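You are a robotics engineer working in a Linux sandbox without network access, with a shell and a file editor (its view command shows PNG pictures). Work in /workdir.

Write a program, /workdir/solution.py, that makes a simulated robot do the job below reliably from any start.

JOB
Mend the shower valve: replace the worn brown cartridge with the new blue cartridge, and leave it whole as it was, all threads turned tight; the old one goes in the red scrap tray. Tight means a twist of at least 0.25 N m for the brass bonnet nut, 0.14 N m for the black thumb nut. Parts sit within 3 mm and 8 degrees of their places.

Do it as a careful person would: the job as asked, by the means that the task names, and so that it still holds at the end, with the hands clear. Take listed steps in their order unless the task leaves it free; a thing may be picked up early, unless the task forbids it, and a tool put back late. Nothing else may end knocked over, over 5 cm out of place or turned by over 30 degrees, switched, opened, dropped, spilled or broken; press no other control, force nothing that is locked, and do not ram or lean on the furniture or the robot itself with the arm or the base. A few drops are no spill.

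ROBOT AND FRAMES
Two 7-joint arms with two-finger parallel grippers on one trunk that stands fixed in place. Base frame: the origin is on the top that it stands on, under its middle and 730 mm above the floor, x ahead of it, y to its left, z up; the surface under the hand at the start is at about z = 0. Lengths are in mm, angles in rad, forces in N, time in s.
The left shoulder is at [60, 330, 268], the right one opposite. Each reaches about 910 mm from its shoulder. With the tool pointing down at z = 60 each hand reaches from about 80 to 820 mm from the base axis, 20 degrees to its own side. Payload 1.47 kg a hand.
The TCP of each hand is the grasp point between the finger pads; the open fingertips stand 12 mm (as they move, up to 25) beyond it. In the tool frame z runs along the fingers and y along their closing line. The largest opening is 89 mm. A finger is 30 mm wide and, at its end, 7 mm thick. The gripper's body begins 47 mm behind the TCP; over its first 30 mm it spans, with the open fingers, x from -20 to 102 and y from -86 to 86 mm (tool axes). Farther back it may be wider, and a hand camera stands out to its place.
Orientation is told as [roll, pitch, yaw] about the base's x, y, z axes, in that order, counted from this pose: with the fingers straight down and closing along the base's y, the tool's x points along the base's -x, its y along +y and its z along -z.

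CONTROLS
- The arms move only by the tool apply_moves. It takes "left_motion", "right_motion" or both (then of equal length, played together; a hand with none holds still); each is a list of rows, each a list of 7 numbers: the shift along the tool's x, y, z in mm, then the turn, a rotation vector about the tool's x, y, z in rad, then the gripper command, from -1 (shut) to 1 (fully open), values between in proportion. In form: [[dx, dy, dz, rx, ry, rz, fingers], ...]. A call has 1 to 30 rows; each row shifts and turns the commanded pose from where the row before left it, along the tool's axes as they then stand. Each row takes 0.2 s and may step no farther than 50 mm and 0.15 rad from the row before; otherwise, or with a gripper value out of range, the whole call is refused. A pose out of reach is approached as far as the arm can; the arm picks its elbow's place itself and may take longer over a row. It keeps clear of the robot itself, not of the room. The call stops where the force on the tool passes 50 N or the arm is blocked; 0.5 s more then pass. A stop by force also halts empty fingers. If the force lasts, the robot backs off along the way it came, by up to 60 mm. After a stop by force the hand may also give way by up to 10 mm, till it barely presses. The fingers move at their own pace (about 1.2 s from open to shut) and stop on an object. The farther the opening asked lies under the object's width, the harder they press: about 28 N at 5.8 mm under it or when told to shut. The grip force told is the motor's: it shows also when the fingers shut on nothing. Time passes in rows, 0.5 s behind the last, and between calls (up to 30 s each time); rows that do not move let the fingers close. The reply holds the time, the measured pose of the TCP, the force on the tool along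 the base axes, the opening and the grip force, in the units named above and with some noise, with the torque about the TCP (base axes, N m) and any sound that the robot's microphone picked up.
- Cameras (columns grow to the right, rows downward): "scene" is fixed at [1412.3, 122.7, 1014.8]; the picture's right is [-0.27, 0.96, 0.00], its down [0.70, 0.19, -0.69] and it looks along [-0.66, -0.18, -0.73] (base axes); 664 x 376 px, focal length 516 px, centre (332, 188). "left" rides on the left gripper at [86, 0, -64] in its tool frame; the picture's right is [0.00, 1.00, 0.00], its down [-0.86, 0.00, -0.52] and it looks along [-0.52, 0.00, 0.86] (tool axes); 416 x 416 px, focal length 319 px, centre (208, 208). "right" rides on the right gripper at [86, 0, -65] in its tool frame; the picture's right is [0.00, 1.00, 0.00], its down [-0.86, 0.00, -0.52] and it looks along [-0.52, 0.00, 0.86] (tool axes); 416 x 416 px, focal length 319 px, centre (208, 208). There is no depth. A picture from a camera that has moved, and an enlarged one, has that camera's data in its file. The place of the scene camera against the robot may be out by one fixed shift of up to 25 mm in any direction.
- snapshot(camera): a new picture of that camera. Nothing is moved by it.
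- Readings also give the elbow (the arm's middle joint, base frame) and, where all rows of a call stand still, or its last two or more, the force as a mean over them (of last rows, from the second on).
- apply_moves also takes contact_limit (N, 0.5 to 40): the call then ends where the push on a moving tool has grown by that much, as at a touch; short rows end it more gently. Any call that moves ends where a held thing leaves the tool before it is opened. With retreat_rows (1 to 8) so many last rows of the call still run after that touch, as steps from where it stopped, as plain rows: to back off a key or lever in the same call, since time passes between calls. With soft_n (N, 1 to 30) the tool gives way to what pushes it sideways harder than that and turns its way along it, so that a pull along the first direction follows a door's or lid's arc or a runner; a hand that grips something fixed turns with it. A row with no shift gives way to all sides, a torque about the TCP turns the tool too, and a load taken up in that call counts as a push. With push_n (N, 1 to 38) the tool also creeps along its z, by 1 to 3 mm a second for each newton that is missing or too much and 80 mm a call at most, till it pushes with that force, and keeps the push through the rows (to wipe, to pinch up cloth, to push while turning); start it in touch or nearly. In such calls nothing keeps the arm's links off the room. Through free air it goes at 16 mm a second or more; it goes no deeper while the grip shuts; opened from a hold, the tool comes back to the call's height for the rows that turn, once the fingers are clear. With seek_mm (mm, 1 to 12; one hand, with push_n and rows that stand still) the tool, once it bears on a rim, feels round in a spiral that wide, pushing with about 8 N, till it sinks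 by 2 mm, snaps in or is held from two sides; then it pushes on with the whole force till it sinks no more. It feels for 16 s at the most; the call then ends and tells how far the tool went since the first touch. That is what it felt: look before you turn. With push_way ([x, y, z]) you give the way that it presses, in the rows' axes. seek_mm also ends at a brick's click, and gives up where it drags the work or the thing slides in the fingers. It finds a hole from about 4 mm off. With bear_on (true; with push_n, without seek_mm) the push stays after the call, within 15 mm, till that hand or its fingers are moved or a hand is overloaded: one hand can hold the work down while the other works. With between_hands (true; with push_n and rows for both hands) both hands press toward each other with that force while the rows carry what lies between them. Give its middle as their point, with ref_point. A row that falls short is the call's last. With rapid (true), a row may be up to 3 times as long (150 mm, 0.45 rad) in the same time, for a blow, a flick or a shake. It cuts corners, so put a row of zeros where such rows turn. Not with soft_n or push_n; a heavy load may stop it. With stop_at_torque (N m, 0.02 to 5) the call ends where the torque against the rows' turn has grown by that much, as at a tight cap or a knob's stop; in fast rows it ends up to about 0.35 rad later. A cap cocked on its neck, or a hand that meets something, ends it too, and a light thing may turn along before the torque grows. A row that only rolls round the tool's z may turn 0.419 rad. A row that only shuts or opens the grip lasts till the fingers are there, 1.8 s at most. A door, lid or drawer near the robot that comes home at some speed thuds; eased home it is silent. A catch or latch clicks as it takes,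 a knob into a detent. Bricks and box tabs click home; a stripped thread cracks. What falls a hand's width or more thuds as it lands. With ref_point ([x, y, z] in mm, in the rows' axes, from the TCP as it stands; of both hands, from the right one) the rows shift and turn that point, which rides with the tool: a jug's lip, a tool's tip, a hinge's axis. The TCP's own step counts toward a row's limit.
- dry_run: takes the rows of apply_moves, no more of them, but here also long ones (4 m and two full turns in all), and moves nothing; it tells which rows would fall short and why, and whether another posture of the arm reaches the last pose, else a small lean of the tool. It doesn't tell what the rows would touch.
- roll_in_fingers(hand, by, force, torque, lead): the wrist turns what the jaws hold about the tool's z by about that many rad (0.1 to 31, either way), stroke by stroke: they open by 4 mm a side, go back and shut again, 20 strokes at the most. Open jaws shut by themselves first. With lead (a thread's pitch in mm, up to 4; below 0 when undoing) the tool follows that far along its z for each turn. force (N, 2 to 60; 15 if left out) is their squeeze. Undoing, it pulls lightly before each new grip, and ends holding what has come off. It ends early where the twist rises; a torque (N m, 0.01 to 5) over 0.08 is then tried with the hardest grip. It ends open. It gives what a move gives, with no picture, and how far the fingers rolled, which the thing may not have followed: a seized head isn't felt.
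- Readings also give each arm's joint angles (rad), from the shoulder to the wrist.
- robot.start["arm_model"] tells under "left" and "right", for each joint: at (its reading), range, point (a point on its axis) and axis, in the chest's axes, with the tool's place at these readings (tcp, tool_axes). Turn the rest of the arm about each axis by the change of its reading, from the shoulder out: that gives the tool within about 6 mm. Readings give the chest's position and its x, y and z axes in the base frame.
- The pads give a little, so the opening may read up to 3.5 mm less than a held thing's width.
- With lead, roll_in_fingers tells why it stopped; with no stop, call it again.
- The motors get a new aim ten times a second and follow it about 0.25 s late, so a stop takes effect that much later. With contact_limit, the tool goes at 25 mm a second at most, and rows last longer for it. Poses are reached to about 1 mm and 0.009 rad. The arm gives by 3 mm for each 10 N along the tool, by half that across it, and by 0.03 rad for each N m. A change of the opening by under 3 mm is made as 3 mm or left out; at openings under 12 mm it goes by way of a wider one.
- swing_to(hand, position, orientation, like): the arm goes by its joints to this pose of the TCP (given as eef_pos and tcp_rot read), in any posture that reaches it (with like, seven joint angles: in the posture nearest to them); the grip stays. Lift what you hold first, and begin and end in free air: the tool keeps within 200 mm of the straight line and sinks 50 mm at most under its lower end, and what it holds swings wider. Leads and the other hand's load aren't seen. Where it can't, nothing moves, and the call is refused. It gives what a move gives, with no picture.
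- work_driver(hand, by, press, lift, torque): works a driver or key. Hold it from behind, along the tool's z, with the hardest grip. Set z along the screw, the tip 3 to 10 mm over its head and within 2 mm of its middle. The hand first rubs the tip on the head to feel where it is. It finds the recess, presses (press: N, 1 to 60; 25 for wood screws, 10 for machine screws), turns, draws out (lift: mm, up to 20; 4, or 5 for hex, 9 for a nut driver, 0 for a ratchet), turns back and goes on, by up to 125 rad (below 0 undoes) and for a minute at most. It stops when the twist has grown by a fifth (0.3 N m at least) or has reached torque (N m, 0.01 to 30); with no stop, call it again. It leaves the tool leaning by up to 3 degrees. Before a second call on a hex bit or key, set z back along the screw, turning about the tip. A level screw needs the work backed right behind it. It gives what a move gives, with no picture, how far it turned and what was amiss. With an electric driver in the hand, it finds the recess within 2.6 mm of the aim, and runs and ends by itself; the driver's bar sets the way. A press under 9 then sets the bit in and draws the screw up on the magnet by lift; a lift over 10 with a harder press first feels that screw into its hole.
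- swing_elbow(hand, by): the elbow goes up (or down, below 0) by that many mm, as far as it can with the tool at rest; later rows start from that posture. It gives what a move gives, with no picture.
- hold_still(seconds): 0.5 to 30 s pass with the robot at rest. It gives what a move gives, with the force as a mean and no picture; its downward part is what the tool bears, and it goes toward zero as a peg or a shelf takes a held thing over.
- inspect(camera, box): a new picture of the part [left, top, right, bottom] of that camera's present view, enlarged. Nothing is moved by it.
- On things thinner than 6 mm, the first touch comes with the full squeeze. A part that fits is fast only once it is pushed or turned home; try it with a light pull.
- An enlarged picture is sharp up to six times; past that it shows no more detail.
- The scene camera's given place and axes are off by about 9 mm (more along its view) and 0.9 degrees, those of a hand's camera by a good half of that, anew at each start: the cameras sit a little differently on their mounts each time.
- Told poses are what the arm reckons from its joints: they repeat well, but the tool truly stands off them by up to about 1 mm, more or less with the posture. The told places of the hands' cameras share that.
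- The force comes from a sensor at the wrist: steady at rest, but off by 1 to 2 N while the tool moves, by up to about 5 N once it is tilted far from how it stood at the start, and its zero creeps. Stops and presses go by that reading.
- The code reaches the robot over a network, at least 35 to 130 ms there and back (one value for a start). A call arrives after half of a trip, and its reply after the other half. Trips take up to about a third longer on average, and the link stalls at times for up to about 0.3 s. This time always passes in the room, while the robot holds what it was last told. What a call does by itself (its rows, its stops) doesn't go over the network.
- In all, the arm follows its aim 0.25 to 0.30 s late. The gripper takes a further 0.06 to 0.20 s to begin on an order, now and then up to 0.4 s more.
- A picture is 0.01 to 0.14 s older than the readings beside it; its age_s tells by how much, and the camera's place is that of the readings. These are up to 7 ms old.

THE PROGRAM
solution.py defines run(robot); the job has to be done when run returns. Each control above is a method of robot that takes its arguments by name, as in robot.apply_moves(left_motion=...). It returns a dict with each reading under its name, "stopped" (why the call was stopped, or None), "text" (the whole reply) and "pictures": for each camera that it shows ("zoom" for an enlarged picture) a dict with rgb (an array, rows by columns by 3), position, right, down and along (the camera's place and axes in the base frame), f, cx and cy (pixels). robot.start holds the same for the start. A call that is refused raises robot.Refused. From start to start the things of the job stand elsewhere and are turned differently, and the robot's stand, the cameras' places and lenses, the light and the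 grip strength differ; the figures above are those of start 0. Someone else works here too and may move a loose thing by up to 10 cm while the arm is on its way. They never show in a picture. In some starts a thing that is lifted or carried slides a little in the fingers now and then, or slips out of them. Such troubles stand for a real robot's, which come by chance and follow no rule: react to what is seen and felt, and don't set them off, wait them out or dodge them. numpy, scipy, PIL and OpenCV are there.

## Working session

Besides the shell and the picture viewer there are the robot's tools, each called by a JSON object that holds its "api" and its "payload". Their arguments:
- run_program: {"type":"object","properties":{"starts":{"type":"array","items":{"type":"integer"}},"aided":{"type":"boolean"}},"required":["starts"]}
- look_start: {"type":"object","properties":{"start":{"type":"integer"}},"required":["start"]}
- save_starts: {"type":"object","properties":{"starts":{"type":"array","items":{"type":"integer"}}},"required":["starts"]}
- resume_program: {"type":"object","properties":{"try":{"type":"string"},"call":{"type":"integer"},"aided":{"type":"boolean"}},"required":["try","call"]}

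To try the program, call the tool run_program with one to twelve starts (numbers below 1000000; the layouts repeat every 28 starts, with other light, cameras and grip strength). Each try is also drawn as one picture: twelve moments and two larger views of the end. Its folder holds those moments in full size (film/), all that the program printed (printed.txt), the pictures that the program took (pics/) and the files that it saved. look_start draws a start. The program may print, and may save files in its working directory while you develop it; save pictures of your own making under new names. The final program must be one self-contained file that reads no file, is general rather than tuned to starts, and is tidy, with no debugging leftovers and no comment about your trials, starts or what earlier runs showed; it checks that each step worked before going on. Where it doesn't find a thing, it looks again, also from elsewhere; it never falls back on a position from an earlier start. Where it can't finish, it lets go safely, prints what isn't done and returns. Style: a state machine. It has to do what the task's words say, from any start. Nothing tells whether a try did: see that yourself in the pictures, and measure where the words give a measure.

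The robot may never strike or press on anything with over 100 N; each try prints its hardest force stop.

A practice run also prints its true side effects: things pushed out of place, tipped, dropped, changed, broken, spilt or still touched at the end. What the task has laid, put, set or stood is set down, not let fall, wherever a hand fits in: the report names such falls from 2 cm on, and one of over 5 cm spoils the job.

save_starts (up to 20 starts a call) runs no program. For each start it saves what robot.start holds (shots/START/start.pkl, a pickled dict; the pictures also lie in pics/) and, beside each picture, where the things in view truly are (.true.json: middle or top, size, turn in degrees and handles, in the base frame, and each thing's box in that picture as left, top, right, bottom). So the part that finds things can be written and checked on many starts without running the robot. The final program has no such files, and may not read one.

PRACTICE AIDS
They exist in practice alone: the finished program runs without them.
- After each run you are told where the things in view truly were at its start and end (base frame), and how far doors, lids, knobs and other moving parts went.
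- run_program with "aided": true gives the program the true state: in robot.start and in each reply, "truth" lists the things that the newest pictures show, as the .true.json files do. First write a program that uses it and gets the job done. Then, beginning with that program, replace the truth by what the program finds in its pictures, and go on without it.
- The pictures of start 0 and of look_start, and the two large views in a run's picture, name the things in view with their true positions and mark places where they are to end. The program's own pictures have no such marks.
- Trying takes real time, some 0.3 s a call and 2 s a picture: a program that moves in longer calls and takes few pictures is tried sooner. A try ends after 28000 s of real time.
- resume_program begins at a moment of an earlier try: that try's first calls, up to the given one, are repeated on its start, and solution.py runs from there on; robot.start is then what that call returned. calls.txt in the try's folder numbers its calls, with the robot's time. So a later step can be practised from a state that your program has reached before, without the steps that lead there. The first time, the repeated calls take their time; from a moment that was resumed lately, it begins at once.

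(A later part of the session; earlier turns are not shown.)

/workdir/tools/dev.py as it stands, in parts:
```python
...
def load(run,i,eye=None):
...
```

View /workdir/out/b.png

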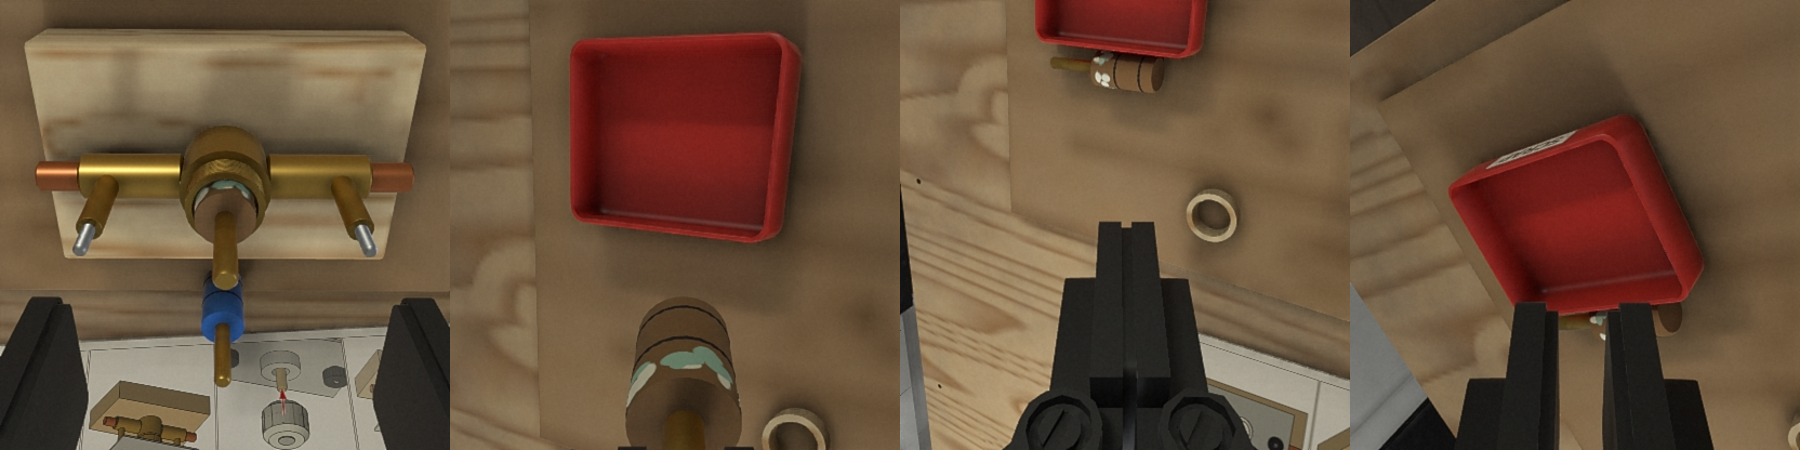

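```bash
cd /workdir && cat src/40_arm.py src/25_things.py; sed -n 205,245p runs/039_start108/calls.txt | cut -c1-220
```

```text
# ---------------------------------------------------------------- the arm

class Setback(Exception):
    """A step has not worked; the message says how."""


class Dropped(Setback):
    """What the fingers held has slipped out."""


def attitude(pose):
    """A tool pose's lean from straight down (a rotation vector) and its camera's bearing."""
    lean = swing(-Z, pose.axis)
    return rotvec(lean), bearing(lean.T @ pose.R[:, 0])


def line(start, goal, step=45.0, roll=None):
    """Poses a row apart from start to goal. `roll` says which way round the camera goes."""
    (lean0, side0), (lean1, side1) = attitude(start), attitude(goal)
    roll = wrap(side1 - side0) if roll is None else roll
    count = int(np.ceil(max(norm(goal.p - start.p) / step, (abs(roll) + norm(lean1 - lean0)) / 0.14, 1)))
    return [Pose(start.p + t * (goal.p - start.p), rot(lean0 + t * (lean1 - lean0)) @ hand_axes(side0 + t * roll))
            for t in np.arange(1, count + 1) / count]


class Arm:
    """One arm: its readings, the pose it was last sent to, and moves made of rows."""

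    WRIST_LENGTH, WRIST_OFFSET, FOREARM_RADIUS, SPAN = 247.0, 76.0, 52.0, 648.0
    SURE_ROLL, MOST_ROLL = 2.45, 2.95

    def __init__(self, robot, side):
        self.robot, self.side = robot, side
        self.shoulder = vec(*robot.start["chest position"]) + robot.start["arm_model"][side]["point"][0]
        self.held_width = None
        self.read(robot.start)
        self.aim, self.opening, self.idle_force = self.pose, self.gap, self.reading

    def read(self, reply):
        self.text, side = reply["text"], self.side
        turn = Rotation.from_euler("xyz", reply[side + "_tcp_rot"]).as_matrix()
        self.pose = Pose(reply[side + "_eef_pos"], turn @ DOWN)
        self.reading = vec(*reply[side + "_wrist_force"])
        self.gap, self.joints = reply[side + "_finger_gap"], reply[side + "_joint angles"]
        whole = not reply["stopped"] and "out of reach" not in self.text
        if not whole:
            self.aim = self.pose
        if self.held_width and (self.gap < self.held_width - 6 or "left the tool" in self.text):
            self.held_width = None
            raise Dropped("it slipped out of the fingers")
        return whole

    @property
    def force(self):
        return self.reading - self.idle_force

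    def azimuth(self, point):
        return bearing(point - self.shoulder)

    def roll_of(self, pose):
        """How far the camera is turned from pointing away from the shoulder."""
        return wrap(attitude(pose)[1] - self.azimuth(pose((0, 0, -self.WRIST_LENGTH))))

    def roll_to(self, goal):
        """The turn of the camera that leads to the goal without passing the last joint's stop."""
        now = wrap(self.roll_of(self.aim) + self.joints[6]) - self.joints[6]
        rough = self.roll_of(goal) - now
        return rough + wrap(attitude(goal)[1] - attitude(self.aim)[1] - rough)

    def reaches(self, pose, spare=6.0, roll=SURE_ROLL):
        wrist = pose((0, 0, -self.WRIST_LENGTH)) - self.shoulder
        span = np.hypot(wrist @ pose.axis, norm(np.cross(wrist, pose.axis)) - self.WRIST_OFFSET)
        return span < self.SPAN - spare and norm(wrist[:2]) > 220 and abs(self.roll_of(pose)) < roll

    def forearm(self, pose):
        """Points along the lowest line that the forearm may take with the tool at this pose."""
        wrist = pose((0, 0, -self.WRIST_LENGTH))
        inward = self.shoulder - wrist
        joint = wrist + self.WRIST_OFFSET * unit(inward - pose.axis * (inward @ pose.axis))
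        return joint + np.outer(np.arange(0, 250, 10), unit(self.shoulder - joint))

    def rows(self, path):
        grip = float(np.clip(2 * self.opening / WIDE_OPEN - 1, -1, 1))
        return [[*map(float, a.local(b.p)), *map(float, rotvec(a.R.T @ b.R)), grip]
                for a, b in zip([self.aim] + path, path)]

    def could_follow(self, path):
        rows = self.rows(path[::-int(np.ceil(len(path) / 30))][::-1])
        return "would fall short" not in self.robot.dry_run(**{self.side + "_motion": rows})["text"]

    def play(self, path, **options):
        """Sends the tool through the poses, a row each. Tells whether nothing stopped it."""
        for first in range(0, len(path), 30):
            rows = self.rows(path[first:first + 30])
            self.aim = path[first:first + 30][-1]
            if not self.read(self.robot.apply_moves(**{self.side + "_motion": rows}, **options)):
                return False
        return True

    def fly(self, path):
        """A move through free air."""
        goal = path[-1]
        if not self.play(path):
            raise Setback("the arm did not get where it was sent")
        self.idle_force = self.reading
        if norm(self.pose.p - goal.p) > 1.3 or norm(rotvec(self.pose.R.T @ goal.R)) > 0.013:
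            self.aim = self.pose
            self.play(line(self.aim, goal))

    def feel(self, goal, limit=4.0):
        """A slow move that ends at a touch. Tells whether it went all the way."""
        return self.play(line(self.aim, goal, 4.0), contact_limit=limit)

    def home_in(self, goal):
        """Comes down on the goal by short steps, each of which makes up for half of the last one's error."""
        for rise in (6, 3, 0):
            self.aim = self.aim.nudged(np.r_[self.pose.p - self.aim.p, rotvec(self.pose.R @ self.aim.R.T)] / 2)
            if not self.feel(goal.shifted(rise * Z), 3):
                break

    def lean_on(self, depth):
        """One short step down, or up, that also gives way to any sideways force."""
        sideways = flat(self.force)
        self.play([self.aim.shifted(0.25 * sideways * (norm(sideways) > 1) - Z * depth)])

    def relax(self):
        """Takes the strain out of the arm: the tool then neither pushes nor pulls."""
        if norm(self.force) > 6:
            self.play([self.pose])
        for _ in range(4):
            if norm(self.force) < 2.5:
                break
            self.play([self.aim.shifted(self.force * (0.2, 0.2, 0.45))])
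        self.aim = self.pose

    def swing_to(self, goal, like):
        orientation = Rotation.from_matrix(goal.R @ DOWN).as_euler("xyz")
        self.read(self.robot.swing_to(hand=self.side, position=goal.p.tolist(), orientation=orientation.tolist(),
                                      like=like))
        self.aim = self.pose

    def set_fingers(self, opening):
        self.held_width, self.opening = None, opening
        self.play([self.aim])

    def roll_in_fingers(self, **how):
        """Gives the angle that the fingers rolled."""
        self.held_width = None
        self.read(self.robot.roll_in_fingers(hand=self.side, **how))
        self.aim, self.opening = self.pose, self.gap
        rolled = re.search(r"fingers rolled: (\S+)", self.text)
        return abs(float(rolled.group(1))) if rolled else 0.0

    def picture(self, box=None):
        if box is None:
            return self.robot.snapshot(camera=self.side)["pictures"][self.side]
        return self.robot.inspect(camera=self.side, box=box)["pictures"]["zoom"]


# ---------------------------------------------------------------- the things of the job

BOARD_TOP = 12.0
CARTRIDGE_SEAT = 59.5

STUD = turned_part((121, 135, 3, 3, 0), (135, 136, 3, 2, 0))
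POST = turned_part((75, 118, 6, 6, 0)) + STUD
POSTS = POST.at(60, 0, 0) + POST.at(-60, 0, 0)
NECK = turned_part((50, 84, 23, 23, 15.5), (84, 99.5, 19, 19, 15.5), rims=[(99.5, 15.5)])
PIPES = Shape(boxes=[((-96, -11, 52), (-22, 11, 76)), ((22, -11, 52), (96, 11, 76))])
VALVE = slab(100, 65, BOARD_TOP, 50) + NECK + PIPES + POSTS

BARREL = turned_part((1.5, 49.5, 14, 14, 0), rims=[(10.5, 14), (28, 14)])
STEM = turned_part((49.5, 91.5, 5, 5, 0), (91.5, 95, 5, 4, 0))
CARTRIDGE = BARREL + STEM + Shape(walls=[(0, 0, 0, 1.5, 12.5, 14, 0)])
BONNET = Shape(walls=[(0, 0, 0, 22, 25, 25, 19.3), (0, 0, 21.5, 26, 25, 25, 7.25)],
               rims=[(0, 0, z, r) for z, r in ((0, 25), (0, 20.2), (21.5, 8.2), (26, 25), (26, 7.25))])
PLATE = (slab(80, 55, 0, 3) + turned_part((3, 17, 20, 20, 8.6), rims=[(17, 8.6)])
         + Shape(rims=[(60, 0, 3, 4), (-60, 0, 3, 4)]))
NUT = turned_part((0, 4, 8, 8, 3.25), (4, 14, 12.5, 12.5, 3.25), rims=[(14, 3.25), (0, 3.25)])
KNOB = turned_part((0, 6.1, 15.8, 22, 0), (6.1, 28, 22, 22, 0), (28, 33.2, 22, 16.7, 0),
                   rims=[(33.4, 8), (0, 6.1)])

BOARD = slab(420, 170, 0, BOARD_TOP).at(0, -50, 0)       # in the valve's frame
TRAY_FLOOR = 4.0
TRAY = Shape(boxes=[((-65, -50, 0), (65, 50, TRAY_FLOOR)),
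                    ((-65, -50, 0), (-60, 50, 30)), ((60, -50, 0), (65, 50, 30)),
                    ((-65, -50, 0), (65, -45, 30)), ((-65, 45, 0), (65, 50, 30))],
             lines=rectangle(65, 50, 30) + rectangle(60, 45, 30))
SHEET = slab(210, 148.5, -2, 0).at(0, 148.5, 0)          # from the middle of its lower edge
BEHIND_SHEET = Shape(boxes=[((-210, 0, -40), (210, 297, 0))])


class Thing:
    """Something on the bench. `paints` pairs each colour with the piece that shows it."""

    def __init__(self, name, shape, paints=(), solid=None):
        self.name, self.shape, self.paints = name, shape, paints
        self.solid = solid or shape
        self.pose = None

    @property
    def place(self):
        return self.pose(self.shape.middle)


class Thread:
    """A thread's pitch, how far a part travels along it, and the torque to tighten it with."""

    def __init__(self, pitch, travel, twist):
        self.pitch, self.travel, self.twist = pitch, travel, twist
        self.angle = 2 * np.pi * travel / pitch

    def advance(self, angle):
        return self.pitch * angle / (2 * np.pi)


class Part(Thing):
    """A part of the valve, with its own z along its axis and its origin at its foot.

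    seat:    where its foot is on the valve
    grip:    the TCP's height over its foot when it is held along its axis
    waists:  (height, width) of the places where it can be pinched; the first goes with `grip`
    guide:   the piece of the valve that it slips over or into, in the valve's frame
    """

    def __init__(self, name, shape, paints, seat, grip, waists, guide, thread=None):
        super().__init__(name, shape, paints)
        self.seat, self.grip, self.waists, self.guide, self.thread = vec(*seat), grip, waists, guide, thread
        self.width = waists[0][1]
        self.height = shape.corners[:, 2].max()
        self.mouth = guide.corners[:, 2].max()
        self.round = not shape.boxes
        self.skin = shape.skin(8)
        foot = shape.corners[shape.corners[:, 2] == 0]
        self.steady = np.arctan2(foot[:, 1].max(), self.height / 2) / 2     # a tilt that it rights itself from
        self.seated = True


def cartridge(name, paints, grip):
    return Part(name, CARTRIDGE, paints, (0, 0, CARTRIDGE_SEAT), grip, [(72, 10), (28, 28)], NECK)


def thumb_nut(x):
    return Part("black thumb nut", NUT, [("black", NUT)], (x, 0, 121), 31, [(9, 25), (7, 25)], STUD.at(x, 0, 0),
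                Thread(1.0, 6.0, 0.23))


205 691.6 s dry_run
206 693.0 s apply_moves
207 694.5 s apply_moves
208 695.3 s apply_moves
209 698.4 s apply_moves
210 699.8 s apply_moves
211 700.9 s apply_moves
212 701.8 s apply_moves
213 702.6 s apply_moves
214 703.4 s apply_moves
215 704.3 s apply_moves
216 705.9 s apply_moves
217 706.7 s apply_moves
218 707.6 s apply_moves
219 708.4 s apply_moves
220 709.3 s apply_moves
221 710.1 s apply_moves
222 711.0 s apply_moves
223 711.8 s apply_moves
224 712.6 s apply_moves
225 713.5 s apply_moves
226 714.4 s apply_moves
227 716.0 s apply_moves
228 716.9 s apply_moves
229 717.7 s apply_moves
230 720.4 s apply_moves
231 721.2 s apply_moves
232 721.4 s inspect
233 722.3 s inspect
234 726.8 s apply_moves
235 728.0 s apply_moves
236 730.7 s apply_moves
237 732.1 s apply_moves
238 732.3 s inspect
239 739.9 s apply_moves
240 741.3 s apply_moves
241 741.5 s snapshot
242 745.5 s apply_moves
243 747.8 s swing_to
244 750.4 s apply_moves
245 750.6 s snapshot
```

```bash
cd /workdir && cat src/30_view.py
```

```text
# ---------------------------------------------------------------- pictures

def ramp(values, off, on):
    return np.clip((values - off) / (on - off), 0, 1)


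# How surely a pixel has each colour, from how much warmer, greener and lighter it is than the board.
COLOURS = {
    "blue": lambda warm, green, light: ramp(warm, -0.68, -1.02),
    "red": lambda warm, green, light: ramp(green, -0.2, -0.35),
    "brass": lambda warm, green, light: ramp(warm, 0.12, 0.3) * ramp(green, 0.05, 0.14),
    "brown": lambda warm, green, light: ((0.4 * ramp(warm, -0.6, -0.3) + 0.6 * ramp(warm, 0.04, 0.12))
                                         * ramp(green, -0.3, -0.2)),
    "grey": lambda warm, green, light: ramp(warm, -0.12, -0.28) * ramp(warm, -1.0, -0.8),
    "black": lambda warm, green, light: ramp(warm, -0.1, -0.25) * ramp(warm, -1.0, -0.8) * ramp(light, 0.0, -0.25),
    "pale": lambda warm, green, light: ramp(warm, -0.12, -0.28) * ramp(warm, -1.0, -0.8) * ramp(light, -0.8, -0.4),
    "white": lambda warm, green, light: ramp(warm, -0.12, -0.28) * ramp(light, 0.1, 0.4),
    "paper": lambda warm, green, light: 0.25 + 0.75 * ramp(warm, -0.08, -0.22) * ramp(light, -0.3, 0.0),
    "wood": lambda warm, green, light: ramp(np.abs(warm), 0.2, 0.1) * ramp(np.abs(green), 0.12, 0.06),
}


class Eye:
    """What has been learnt about the hand camera: its true seat, and how the board looks to it."""

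    def __init__(self, picture, tool):
        axes = np.array([picture[k] for k in ("right", "down", "along")], float).T
        self.mount = self.told_mount = tool.inverse() * Pose(picture["position"], rot(rotvec(axes)))
        self.f, self.centre = picture["f"], vec(picture["cx"], picture["cy"])
        self.wood = vec(135, 105, 72)


class View:
    """One picture of the hand camera. `load` is the shape and pose of what the fingers held."""

    def __init__(self, picture, eye, tool, gap, load=None):
        self.rgb = np.asarray(picture["rgb"], np.float32)
        self.f, self.centre = picture["f"], vec(picture["cx"], picture["cy"]) - 0.5
        self.eye, self.tool, self.gap, self.load = eye, tool, round(gap), load
        self.kept = {}

    def keep(self, key, make):
        if key not in self.kept:
            self.kept[key] = make()

    def halved(self):
        view = copy.copy(self)
        view.rgb, view.f, view.centre, view.kept = cv2.pyrDown(self.rgb), self.f / 2, self.centre / 2, {}
        return view

    def shrunk(self, point, scale):
        """The view with no less than that many pixels per mm at the point, if it has more."""
        if self.scale(point) < 2 * scale or len(self.rgb) < 100:
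            return self
        return self.keep("halved", self.halved).shrunk(point, scale)

    @property
    def camera(self):
        return self.tool * self.eye.mount

    def pixel(self, points, camera=None):
        q = (camera or self.camera).local(points)
        return self.centre + self.f * q[..., :2] / np.maximum(q[..., 2:], 10.0)

    def ray(self, pixel):
        return unit(self.camera.R @ vec(*(pixel - self.centre) / self.f, 1))

    def at_height(self, pixel, z):
        ray, eye = self.ray(pixel), self.camera.p
        return eye + ray * (z - eye[2]) / min(ray[2], -1e-3)

    def scale(self, point):
        """Pixels per mm at that point."""
        return self.f / max(norm(point - self.camera.p), 10.0)

    def silhouette(self, shape, pose):
        mask = np.zeros(self.rgb.shape[:2], np.uint8)
        camera = self.camera
        for hull in shape.hulls:
            corners = np.round(8 * self.pixel(pose(hull), camera)).astype(np.int32)
            cv2.fillConvexPoly(mask, cv2.convexHull(corners), 1, shift=3)
        return mask

    def shadow_of(self, solids, grown=2):
        """The pixels that these shapes cover, and a few more round them."""
        mask = np.zeros(self.rgb.shape[:2], np.uint8)
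        for shape, pose in solids:
            mask |= self.silhouette(shape, pose)
        return cv2.dilate(mask, np.ones((2 * grown + 1, 2 * grown + 1), np.uint8)) > 0

    @property
    def behind_load(self):
        return self.keep("load", lambda: self.shadow_of([self.load] if self.load else []))

    @property
    def behind_hand(self):
        return self.keep("hand", lambda: self.shadow_of([(fingers(self.gap), self.tool)]) | self.behind_load)

    def shows(self, points):
        """Which points are in the picture, and behind neither the fingers nor their load."""
        pixels = np.round(self.pixel(points)).astype(int)
        inside = np.clip(pixels, 2, np.array(self.rgb.shape[1::-1]) - 3)
        seen = (pixels == inside).all(1) & ~self.behind_load[inside[:, 1], inside[:, 0]]
        doubtful = seen & self.behind_hand[inside[:, 1], inside[:, 0]]
        eye, points = self.tool.local(self.camera.p), self.tool.local(points[doubtful])
        near = eye + (points - eye) * np.minimum(1, 150 / np.linalg.norm(points - eye, axis=1))[:, None]
        seen[doubtful] = ~fingers(self.gap).hides(near, eye, 0.8)
        return seen

    def colour(self, name):
        """How surely each pixel has that colour. "dark" is much darker than what lies round it."""
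        def make():
            r, g, b = np.log((cv2.GaussianBlur(self.rgb, (0, 0), 0.7) + 6) / (self.eye.wood + 6)).transpose(2, 0, 1)
            light = ((r + g + b) / 3).astype(np.float32)
            if name == "dark":
                return ramp(cv2.morphologyEx(light, cv2.MORPH_BLACKHAT, np.ones((41, 41), np.uint8)), 0.35, 0.75)
            return COLOURS[name](r - b, g - (r + b) / 2, light).astype(np.float32)
        return self.keep(name, make)

    def blobs(self, name):
        """The middles and areas of the patches of that colour."""
        mask = (self.colour(name) > 0.5) & ~self.behind_hand
        mask = cv2.morphologyEx(mask.astype(np.uint8), cv2.MORPH_OPEN, np.ones((3, 3), np.uint8))
        _, _, stats, middles = cv2.connectedComponentsWithStats(mask)
        return list(zip(middles[1:], stats[1:, cv2.CC_STAT_AREA]))

    @staticmethod
    def sample(image, pixels):
        grid = np.ascontiguousarray(pixels.reshape(-1, 2), np.float32)
        count = len(grid)
        grid = np.vstack([grid, np.zeros((256 - count % 256, 2), np.float32)]).reshape(-1, 256, 2)
        values = cv2.remap(image, grid, None, cv2.INTER_LINEAR, borderMode=cv2.BORDER_REPLICATE)
        return values.reshape(grid.size // 2, -1)[:count].reshape(pixels.shape[:-1] + image.shape[2:])

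    @property
    def tones(self):
        return self.keep("tones", lambda: cv2.GaussianBlur(16 * np.sqrt(self.rgb + 4), (0, 0), 0.8))

    def ridges(self):
        """For eight directions, how surely an edge faces that way at or next to each pixel."""
        dx, dy = (cv2.Sobel(self.tones, -1, *order) / 8 for order in ((1, 0), (0, 1)))
        whole = (dx ** 2 + dy ** 2).mean(-1) + 1e-6
        squares = [((dx * np.cos(a) + dy * np.sin(a)) ** 2).mean(-1) for a in around(16)[:8]]
        return np.array([cv2.dilate((s / whole) ** 3 * s / (s + 16), np.ones((3, 3), np.uint8)) for s in squares])

    def edges_of(self, shape, pose):
        """The shape's edge points in sight (own frame), their pixels and the edges' normals."""
        points, ways = shape.outline(pose.local(self.camera.p), 3 / self.scale(pose(shape.middle)))
        seen = self.shows(pose(points))
        points, ways = points[seen], ways[seen]
        pixels = self.pixel(pose(points))
        along = unit(self.pixel(pose(points + 0.1 * ways)) - pixels)
        return points, pixels, along[:, ::-1] * (1, -1)


# ---------------------------------------------------------------- fitting shapes to pictures

WAYS = np.eye(6)                        # a fit may shift along x, y, z and turn about them
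SLIDE, RISE = WAYS[:2], WAYS[2:3]
SLIDE_AND_TURN, SHIFT_AND_TURN = WAYS[[0, 1, 5]], WAYS[[0, 1, 2, 5]]


class Edges:
    """Where a picture shows a shape's edges, looked for within `reach` mm of where they should be."""

    def __init__(self, view, shape, pose, reach):
        place = pose(shape.middle)
        self.view = view = view.shrunk(place, 3 / reach)
        self.window = window = max(2.0, reach * view.scale(place))
        self.points, pixels, self.normals = view.edges_of(shape, pose)
        offsets = 0.5 * np.arange(-round(2 * window) - 2, round(2 * window) + 3)
        across = pixels[:, None] + offsets[:, None] * self.normals[:, None]
        along = self.normals[:, None, ::-1] * (1, -1)
        profile = sum(view.sample(view.tones, across + k * along) for k in (-1, 0, 1)) / 3
        slope = np.sqrt(((profile[:, 2:] - profile[:, :-2]) ** 2).mean(-1))
        left, middle, right, offsets = slope[:, :-2], slope[:, 1:-1], slope[:, 2:], offsets[2:-2]
        merit = np.sqrt(middle) * ((middle >= left) & (middle >= right)) / (1 + (offsets / window) ** 2)
        row, best = np.arange(len(pixels)), merit.argmax(1)
        a, b, c = left[row, best], middle[row, best], right[row, best]
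        self.offsets = offsets[best] + 0.25 * np.clip((a - c) / np.minimum(a - 2 * b + c, -1e-6), -1, 1)
        self.found = (self.normals * pixels).sum(1) + self.offsets
        self.clear = np.where(merit[row, best] > 0, b ** 2 / (b ** 2 + 9), 0)

    def misses(self, pose, camera=None):
        pixels = self.view.pixel(pose(self.points), camera)
        return self.clear * ((self.normals * pixels).sum(1) - self.found) / self.window


def narrowing(reach, least=0.4):
    return np.geomspace(reach, least, 2 + int(np.log(reach / least) / 0.55))


def solve(misses, count):
    return least_squares(misses, np.zeros(count), loss="cauchy", f_scale=0.25, max_nfev=12).x


def fit(shape, pose, views, ways=SLIDE, reach=4.0):
    """Moves the pose in the given ways till the shape's edges lie on those in the pictures."""
    ways = ways / vec(1, 1, 1, *[shape.radius] * 3)
    for window in narrowing(reach):
        edges = [Edges(view, shape, pose, window) for view in views]

        def misses(x):
            moved = pose.nudged(x @ ways, shape.middle)
            return np.concatenate([e.misses(moved) for e in edges] + [0.1 * x / window])

        pose = pose.nudged(solve(misses, len(ways)) @ ways, shape.middle)
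    return pose


def fit_mount(shape, pose, views, eye, reach):
    """Fits the shape's place on its level and the camera's true seat to several pictures.

    The shape is first found in each picture alone, since a camera far off its seat sets them wide apart.
    """
    steps = vec(1, 1, 0.01, 1, 1, 1, 0.005, 0.005, 0.005)
    starts = [pose.shifted(shift) for shift in shifts(3 * reach, reach)]
    seen = [best_fit(shape, starts, [view], SHIFT_AND_TURN, 0.6 * reach, 0.55)[0] for view in views]
    pose = Pose(flat(np.mean([at.p for at in seen], axis=0)), pose.R)
    for window in narrowing(reach):
        edges = [Edges(view, shape, at, window) for view, at in zip(views, seen)]

        def unpack(x):
            return pose.nudged((x * steps)[:3] @ SLIDE_AND_TURN), eye.mount.nudged((x * steps)[3:])

        def misses(x):
            moved, mount = unpack(x)
            return np.concatenate([e.misses(moved, e.view.tool * mount) for e in edges] + [0.1 * x / window])

        pose, eye.mount = unpack(solve(misses, 9))
        seen = [pose] * len(views)
    return pose


def agreement(shape, pose, views, reach=1.6):
    """The share of the shape's edges that the pictures show where the pose puts them."""
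    edges = [Edges(view, shape, pose, reach) for view in views]
    good = sum((e.clear / (1 + (e.offsets / max(1.0, 0.35 * e.window)) ** 4)).sum() for e in edges)
    return good / max(20, sum(len(e.points) for e in edges))


def best_fit(shape, starts, views, ways, reach, enough=0.75):
    """The best of the fits from several starting poses, and its agreement."""
    best = (None, -1.0)
    for start in starts:
        pose = fit(shape, start, views, ways, reach)
        best = max(best, (pose, agreement(shape, pose, views)), key=lambda found: found[1])
        if best[1] > enough:
            break
    return best


class Paintwork:
    """Scores poses of a thing by how its pieces cover their colours in some pictures."""

    def __init__(self, thing, place, views, known=()):
        self.shape, self.maps = thing.shape, []
        for view in views:
            view = view.shrunk(place, 18 / thing.shape.radius)
            in_sight = ~view.behind_hand & ~view.shadow_of(known, 0)
            for name, piece in thing.paints:
                self.maps.append((view, piece, ((2 * view.colour(name) - 1) * in_sight).astype(np.float32),
                                  in_sight.astype(np.uint8)))

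    def score(self, pose):
        return sum(float(worth[view.silhouette(piece, pose) > 0].sum()) for view, piece, worth, _ in self.maps)

    def share(self, pose):
        """From -1, where the thing's outline holds none of its colours, to 1."""
        area = sum(int((view.silhouette(piece, pose) & in_sight).sum()) for view, piece, _, in_sight in self.maps)
        return self.score(pose) / max(area, 20)

    def climb(self, pose, ways, step):
        """The best pose that ever shorter steps lead to."""
        ways = ways / vec(1, 1, 1, *[self.shape.radius] * 3)
        best = self.score(pose)
        for _ in range(60):
            before = best
            for way in np.vstack([ways, -ways]):
                trial = pose.nudged(way * step, self.shape.middle)
                score = self.score(trial)
                if score > best:
                    best, pose = score, trial
            if best == before:
                step /= 2
                if step < self.shape.radius / 60:
                    break
        return pose
```

```bash
cd /workdir && ls; ls shots | tr '\n' ' '; echo; cat tools/dev.py | head -60; cat tools/build.sh; ls tools; python - <<'E'
import json,glob
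for s in range(28):
    fs=glob.glob(f'shots/{s}/pics/*scene*.true.json')
    if not fs: print(s,'none'); continue
    t=json.load(open(fs[0]))
    t=t if isinstance(t,list) else t.get('things',t)
    if s==0: print(t)
    break
E
```

```text
out
pics
runs
shots
solution.py
src
src_bak_025
src_bak_027
src_bak_029
src_bak_031
src_bak_036
src_bak_037
start0
tools
0 1 10 11 12 13 14 15 16 17 18 19 2 20 21 22 23 24 25 26 27 3 4 5 6 7 8 9 91 
import glob,pickle,sys,time
_src=''.join(open(f).read() for f in sorted(glob.glob('/workdir/src/*.py')))
open('/tmp/sol_dev.py','w').write(_src)
exec(compile(_src,'/tmp/sol_dev.py','exec'))
np.set_printoptions(precision=2,suppress=True,linewidth=200)
class _E: pass
def load(run,i,eye=None):
    d=glob.glob(f'/workdir/runs/{run}')[0]
    q=pickle.load(open(f'{d}/v{i:03d}.pkl','rb')); q['rgb']=cv2.imread(f'{d}/v{i:03d}.png')[:,:,::-1]
    if eye is None:
        eye=Eye.__new__(Eye); eye.mount=Pose(*q['mount']); eye.wood=q['wood']; eye.f=319; eye.centre=vec(208,208)
    b=Bench()
    for t,p in zip([b.board,b.valve,b.leaflet,b.tray,*b.parts],q['poses']): t.pose=p and Pose(*p)
    for p,s in zip(b.parts,q['seated']): p.seated=s
    tool=Pose(*q['tool']); ld=q['load'] and (b.parts[q['load'][0]],Pose(*q['load'][1]))
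    v=View(q,eye,tool,q['gap'],(ld[0].shape,tool*ld[1]) if ld and q['past'] else None)
    v.bench=b; v.truth=q['truth']; v.held=ld; v.front=q['front']; v.idx=i
    return v
class _Arm(Arm):
    def __init__(s,v): s.shoulder=vec(60,-330,268); s.aim=s.pose=v.tool; s.gap=s.opening=v.gap; s.joints=[0]*7
    def could_follow(s,p): return True
def fitter(v):
    f=Fitter.__new__(Fitter); f.arm=_Arm(v); f.bench=v.bench; f.eye=v.eye; f.front=v.front; f.load=v.held; f.failed=[]; f.spots=[]; return f
def fmt(x): return f'P{x.p} tilt{np.degrees(x.tilt):.1f}@{np.degrees(bearing(x.axis)):.0f} yaw{np.degrees(bearing(x.R[:,0])):.1f}' if x is not None else 'None'
def bgr(view): return np.ascontiguousarray(view.rgb[:,:,::-1]).clip(0,255).astype(np.uint8)
def draw(view,items,k=1,hand=False):
    im=cv2.resize(bgr(view),None,fx=k,fy=k,interpolation=cv2.INTER_CUBIC)
    if hand:
        c,_=cv2.findContours(cv2.resize(view.silhouette(fingers(view.gap),view.tool),None,fx=k,fy=k),cv2.RETR_LIST,cv2.CHAIN_APPROX_NONE); cv2.drawContours(im,c,-1,(0,0,255),1)
    for sh,po in items:
        _,px,_=view.edges_of(sh,po)
        for u in px[::2]: cv2.circle(im,tuple(int(round(16*((x+.5)*k-.5))) for x in u),12,(0,255,0),-1,cv2.LINE_AA,4)
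    return im
def crop(view,items,P,half,size=400):
    c=view.pixel(P); r=half*view.scale(P); k=size/(2*r)
    M=np.array([[k,0,size/2-k*c[0]],[0,k,size/2-k*c[1]]])
    im=cv2.warpAffine(bgr(view),M,(size,size),flags=cv2.INTER_CUBIC)
    for sh,po in items:
        _,px,_=view.edges_of(sh,po)
        for u in px[::max(1,int(2.5/k))]: cv2.circle(im,tuple(int(round(16*x)) for x in M@[*u,1]),14,(0,255,0),-1,cv2.LINE_AA,4)
    return im
def sheet(ims,cols,f='/workdir/out/b.png'):
    ims=list(ims)
    while len(ims)%cols: ims.append(np.zeros_like(ims[0]))
    cv2.imwrite(f,np.vstack([np.hstack(ims[i:i+cols]) for i in range(0,len(ims),cols)]))
#!/bin/bash
# build.sh [dev] [extra python]
cd /workdir
if [ "$1" = dev ]; then cat src/*.py tools/hook.py > solution.py; echo "$2" >> solution.py; else cat src/*.py > solution.py; fi
python -c "exec(compile(open('solution.py').read(),'solution.py','exec'))" && wc -l solution.py
build.sh
dev.py
ed.py
hook.py
lg.sh
lib.py
lint.py
mk.sh
mont.py
mont0.py
park.py
parksim.py
rec.sh
t1.py
t2.py
t3.py
t4.py
t5.py
t6.py
t7.py
[{'name': 'new blue cartridge', 'centre': [602.0, 57.0, 60.0], 'size': [28.0, 28.0, 95.0], 'yaw': 79.0, 'tilt': 0, 'foot_top_z': [12.0, 107.0], 'box': [375, 212, 388, 243]}, {'name': 'white shower knob', 'centre': [523.0, -106.0, 155.0], 'size': [44.0, 44.0, 33.0], 'yaw': 45.0, 'tilt': 0, 'foot_top_z': [139.0, 172.0], 'box': [315, 154, 333, 174]}, {'name': 'nickel cover plate', 'centre': [523.0, -106.0, 127.0], 'size': [160.0, 110.0, 17.0], 'yaw': 45.0, 'tilt': 0, 'foot_top_z': [118.0, 135.0], 'box': [289, 148, 360, 204]}, {'name': 'black thumb nut', 'centre': [481.0, -148.0, 128.0], 'size': [25.0, 25.0, 14.0], 'yaw': 45.0, 'tilt': 0, 'foot_top_z': [121.0, 135.0], 'box': [307, 152, 317, 162]}, {'name': 'black thumb nut',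 'centre': [566.0, -64.0, 128.0], 'size': [25.0, 25.0, 14.0], 'yaw': 45.0, 'tilt': 0, 'foot_top_z': [121.0, 135.0], 'box': [331, 182, 342, 192]}, {'name': 'red scrap tray', 'top': [813.0, 28.0, 16.0], 'size': [120.0, 90.0], 'yaw': 45.0}, {'name': 'leaflet', 'centre': [350.0, 67.0, 133.0], 'size': [420.0, 193.0, 265.0], 'yaw': 46.0, 'tilt': 0, 'foot_top_z': [0.0, 265.0], 'box': [331, 49, 488, 237]}, {'name': 'shower valve', 'centre': [523.0, -106.0, 74.0], 'size': [200.0, 130.0, 124.0], 'yaw': 45.0, 'tilt': 0, 'foot_top_z': [12.0, 136.0], 'box': [285, 155, 367, 239]}, {'name': 'shower valve board', 'centre': [559.0, -141.0, 12.0], 'size': [840.0, 340.0, 24.0], 'yaw': 45.0, 'tilt': 0, 'foot_top_z': [0.0, 24.0], 'box': [188, 104, 466, 376]}]
```

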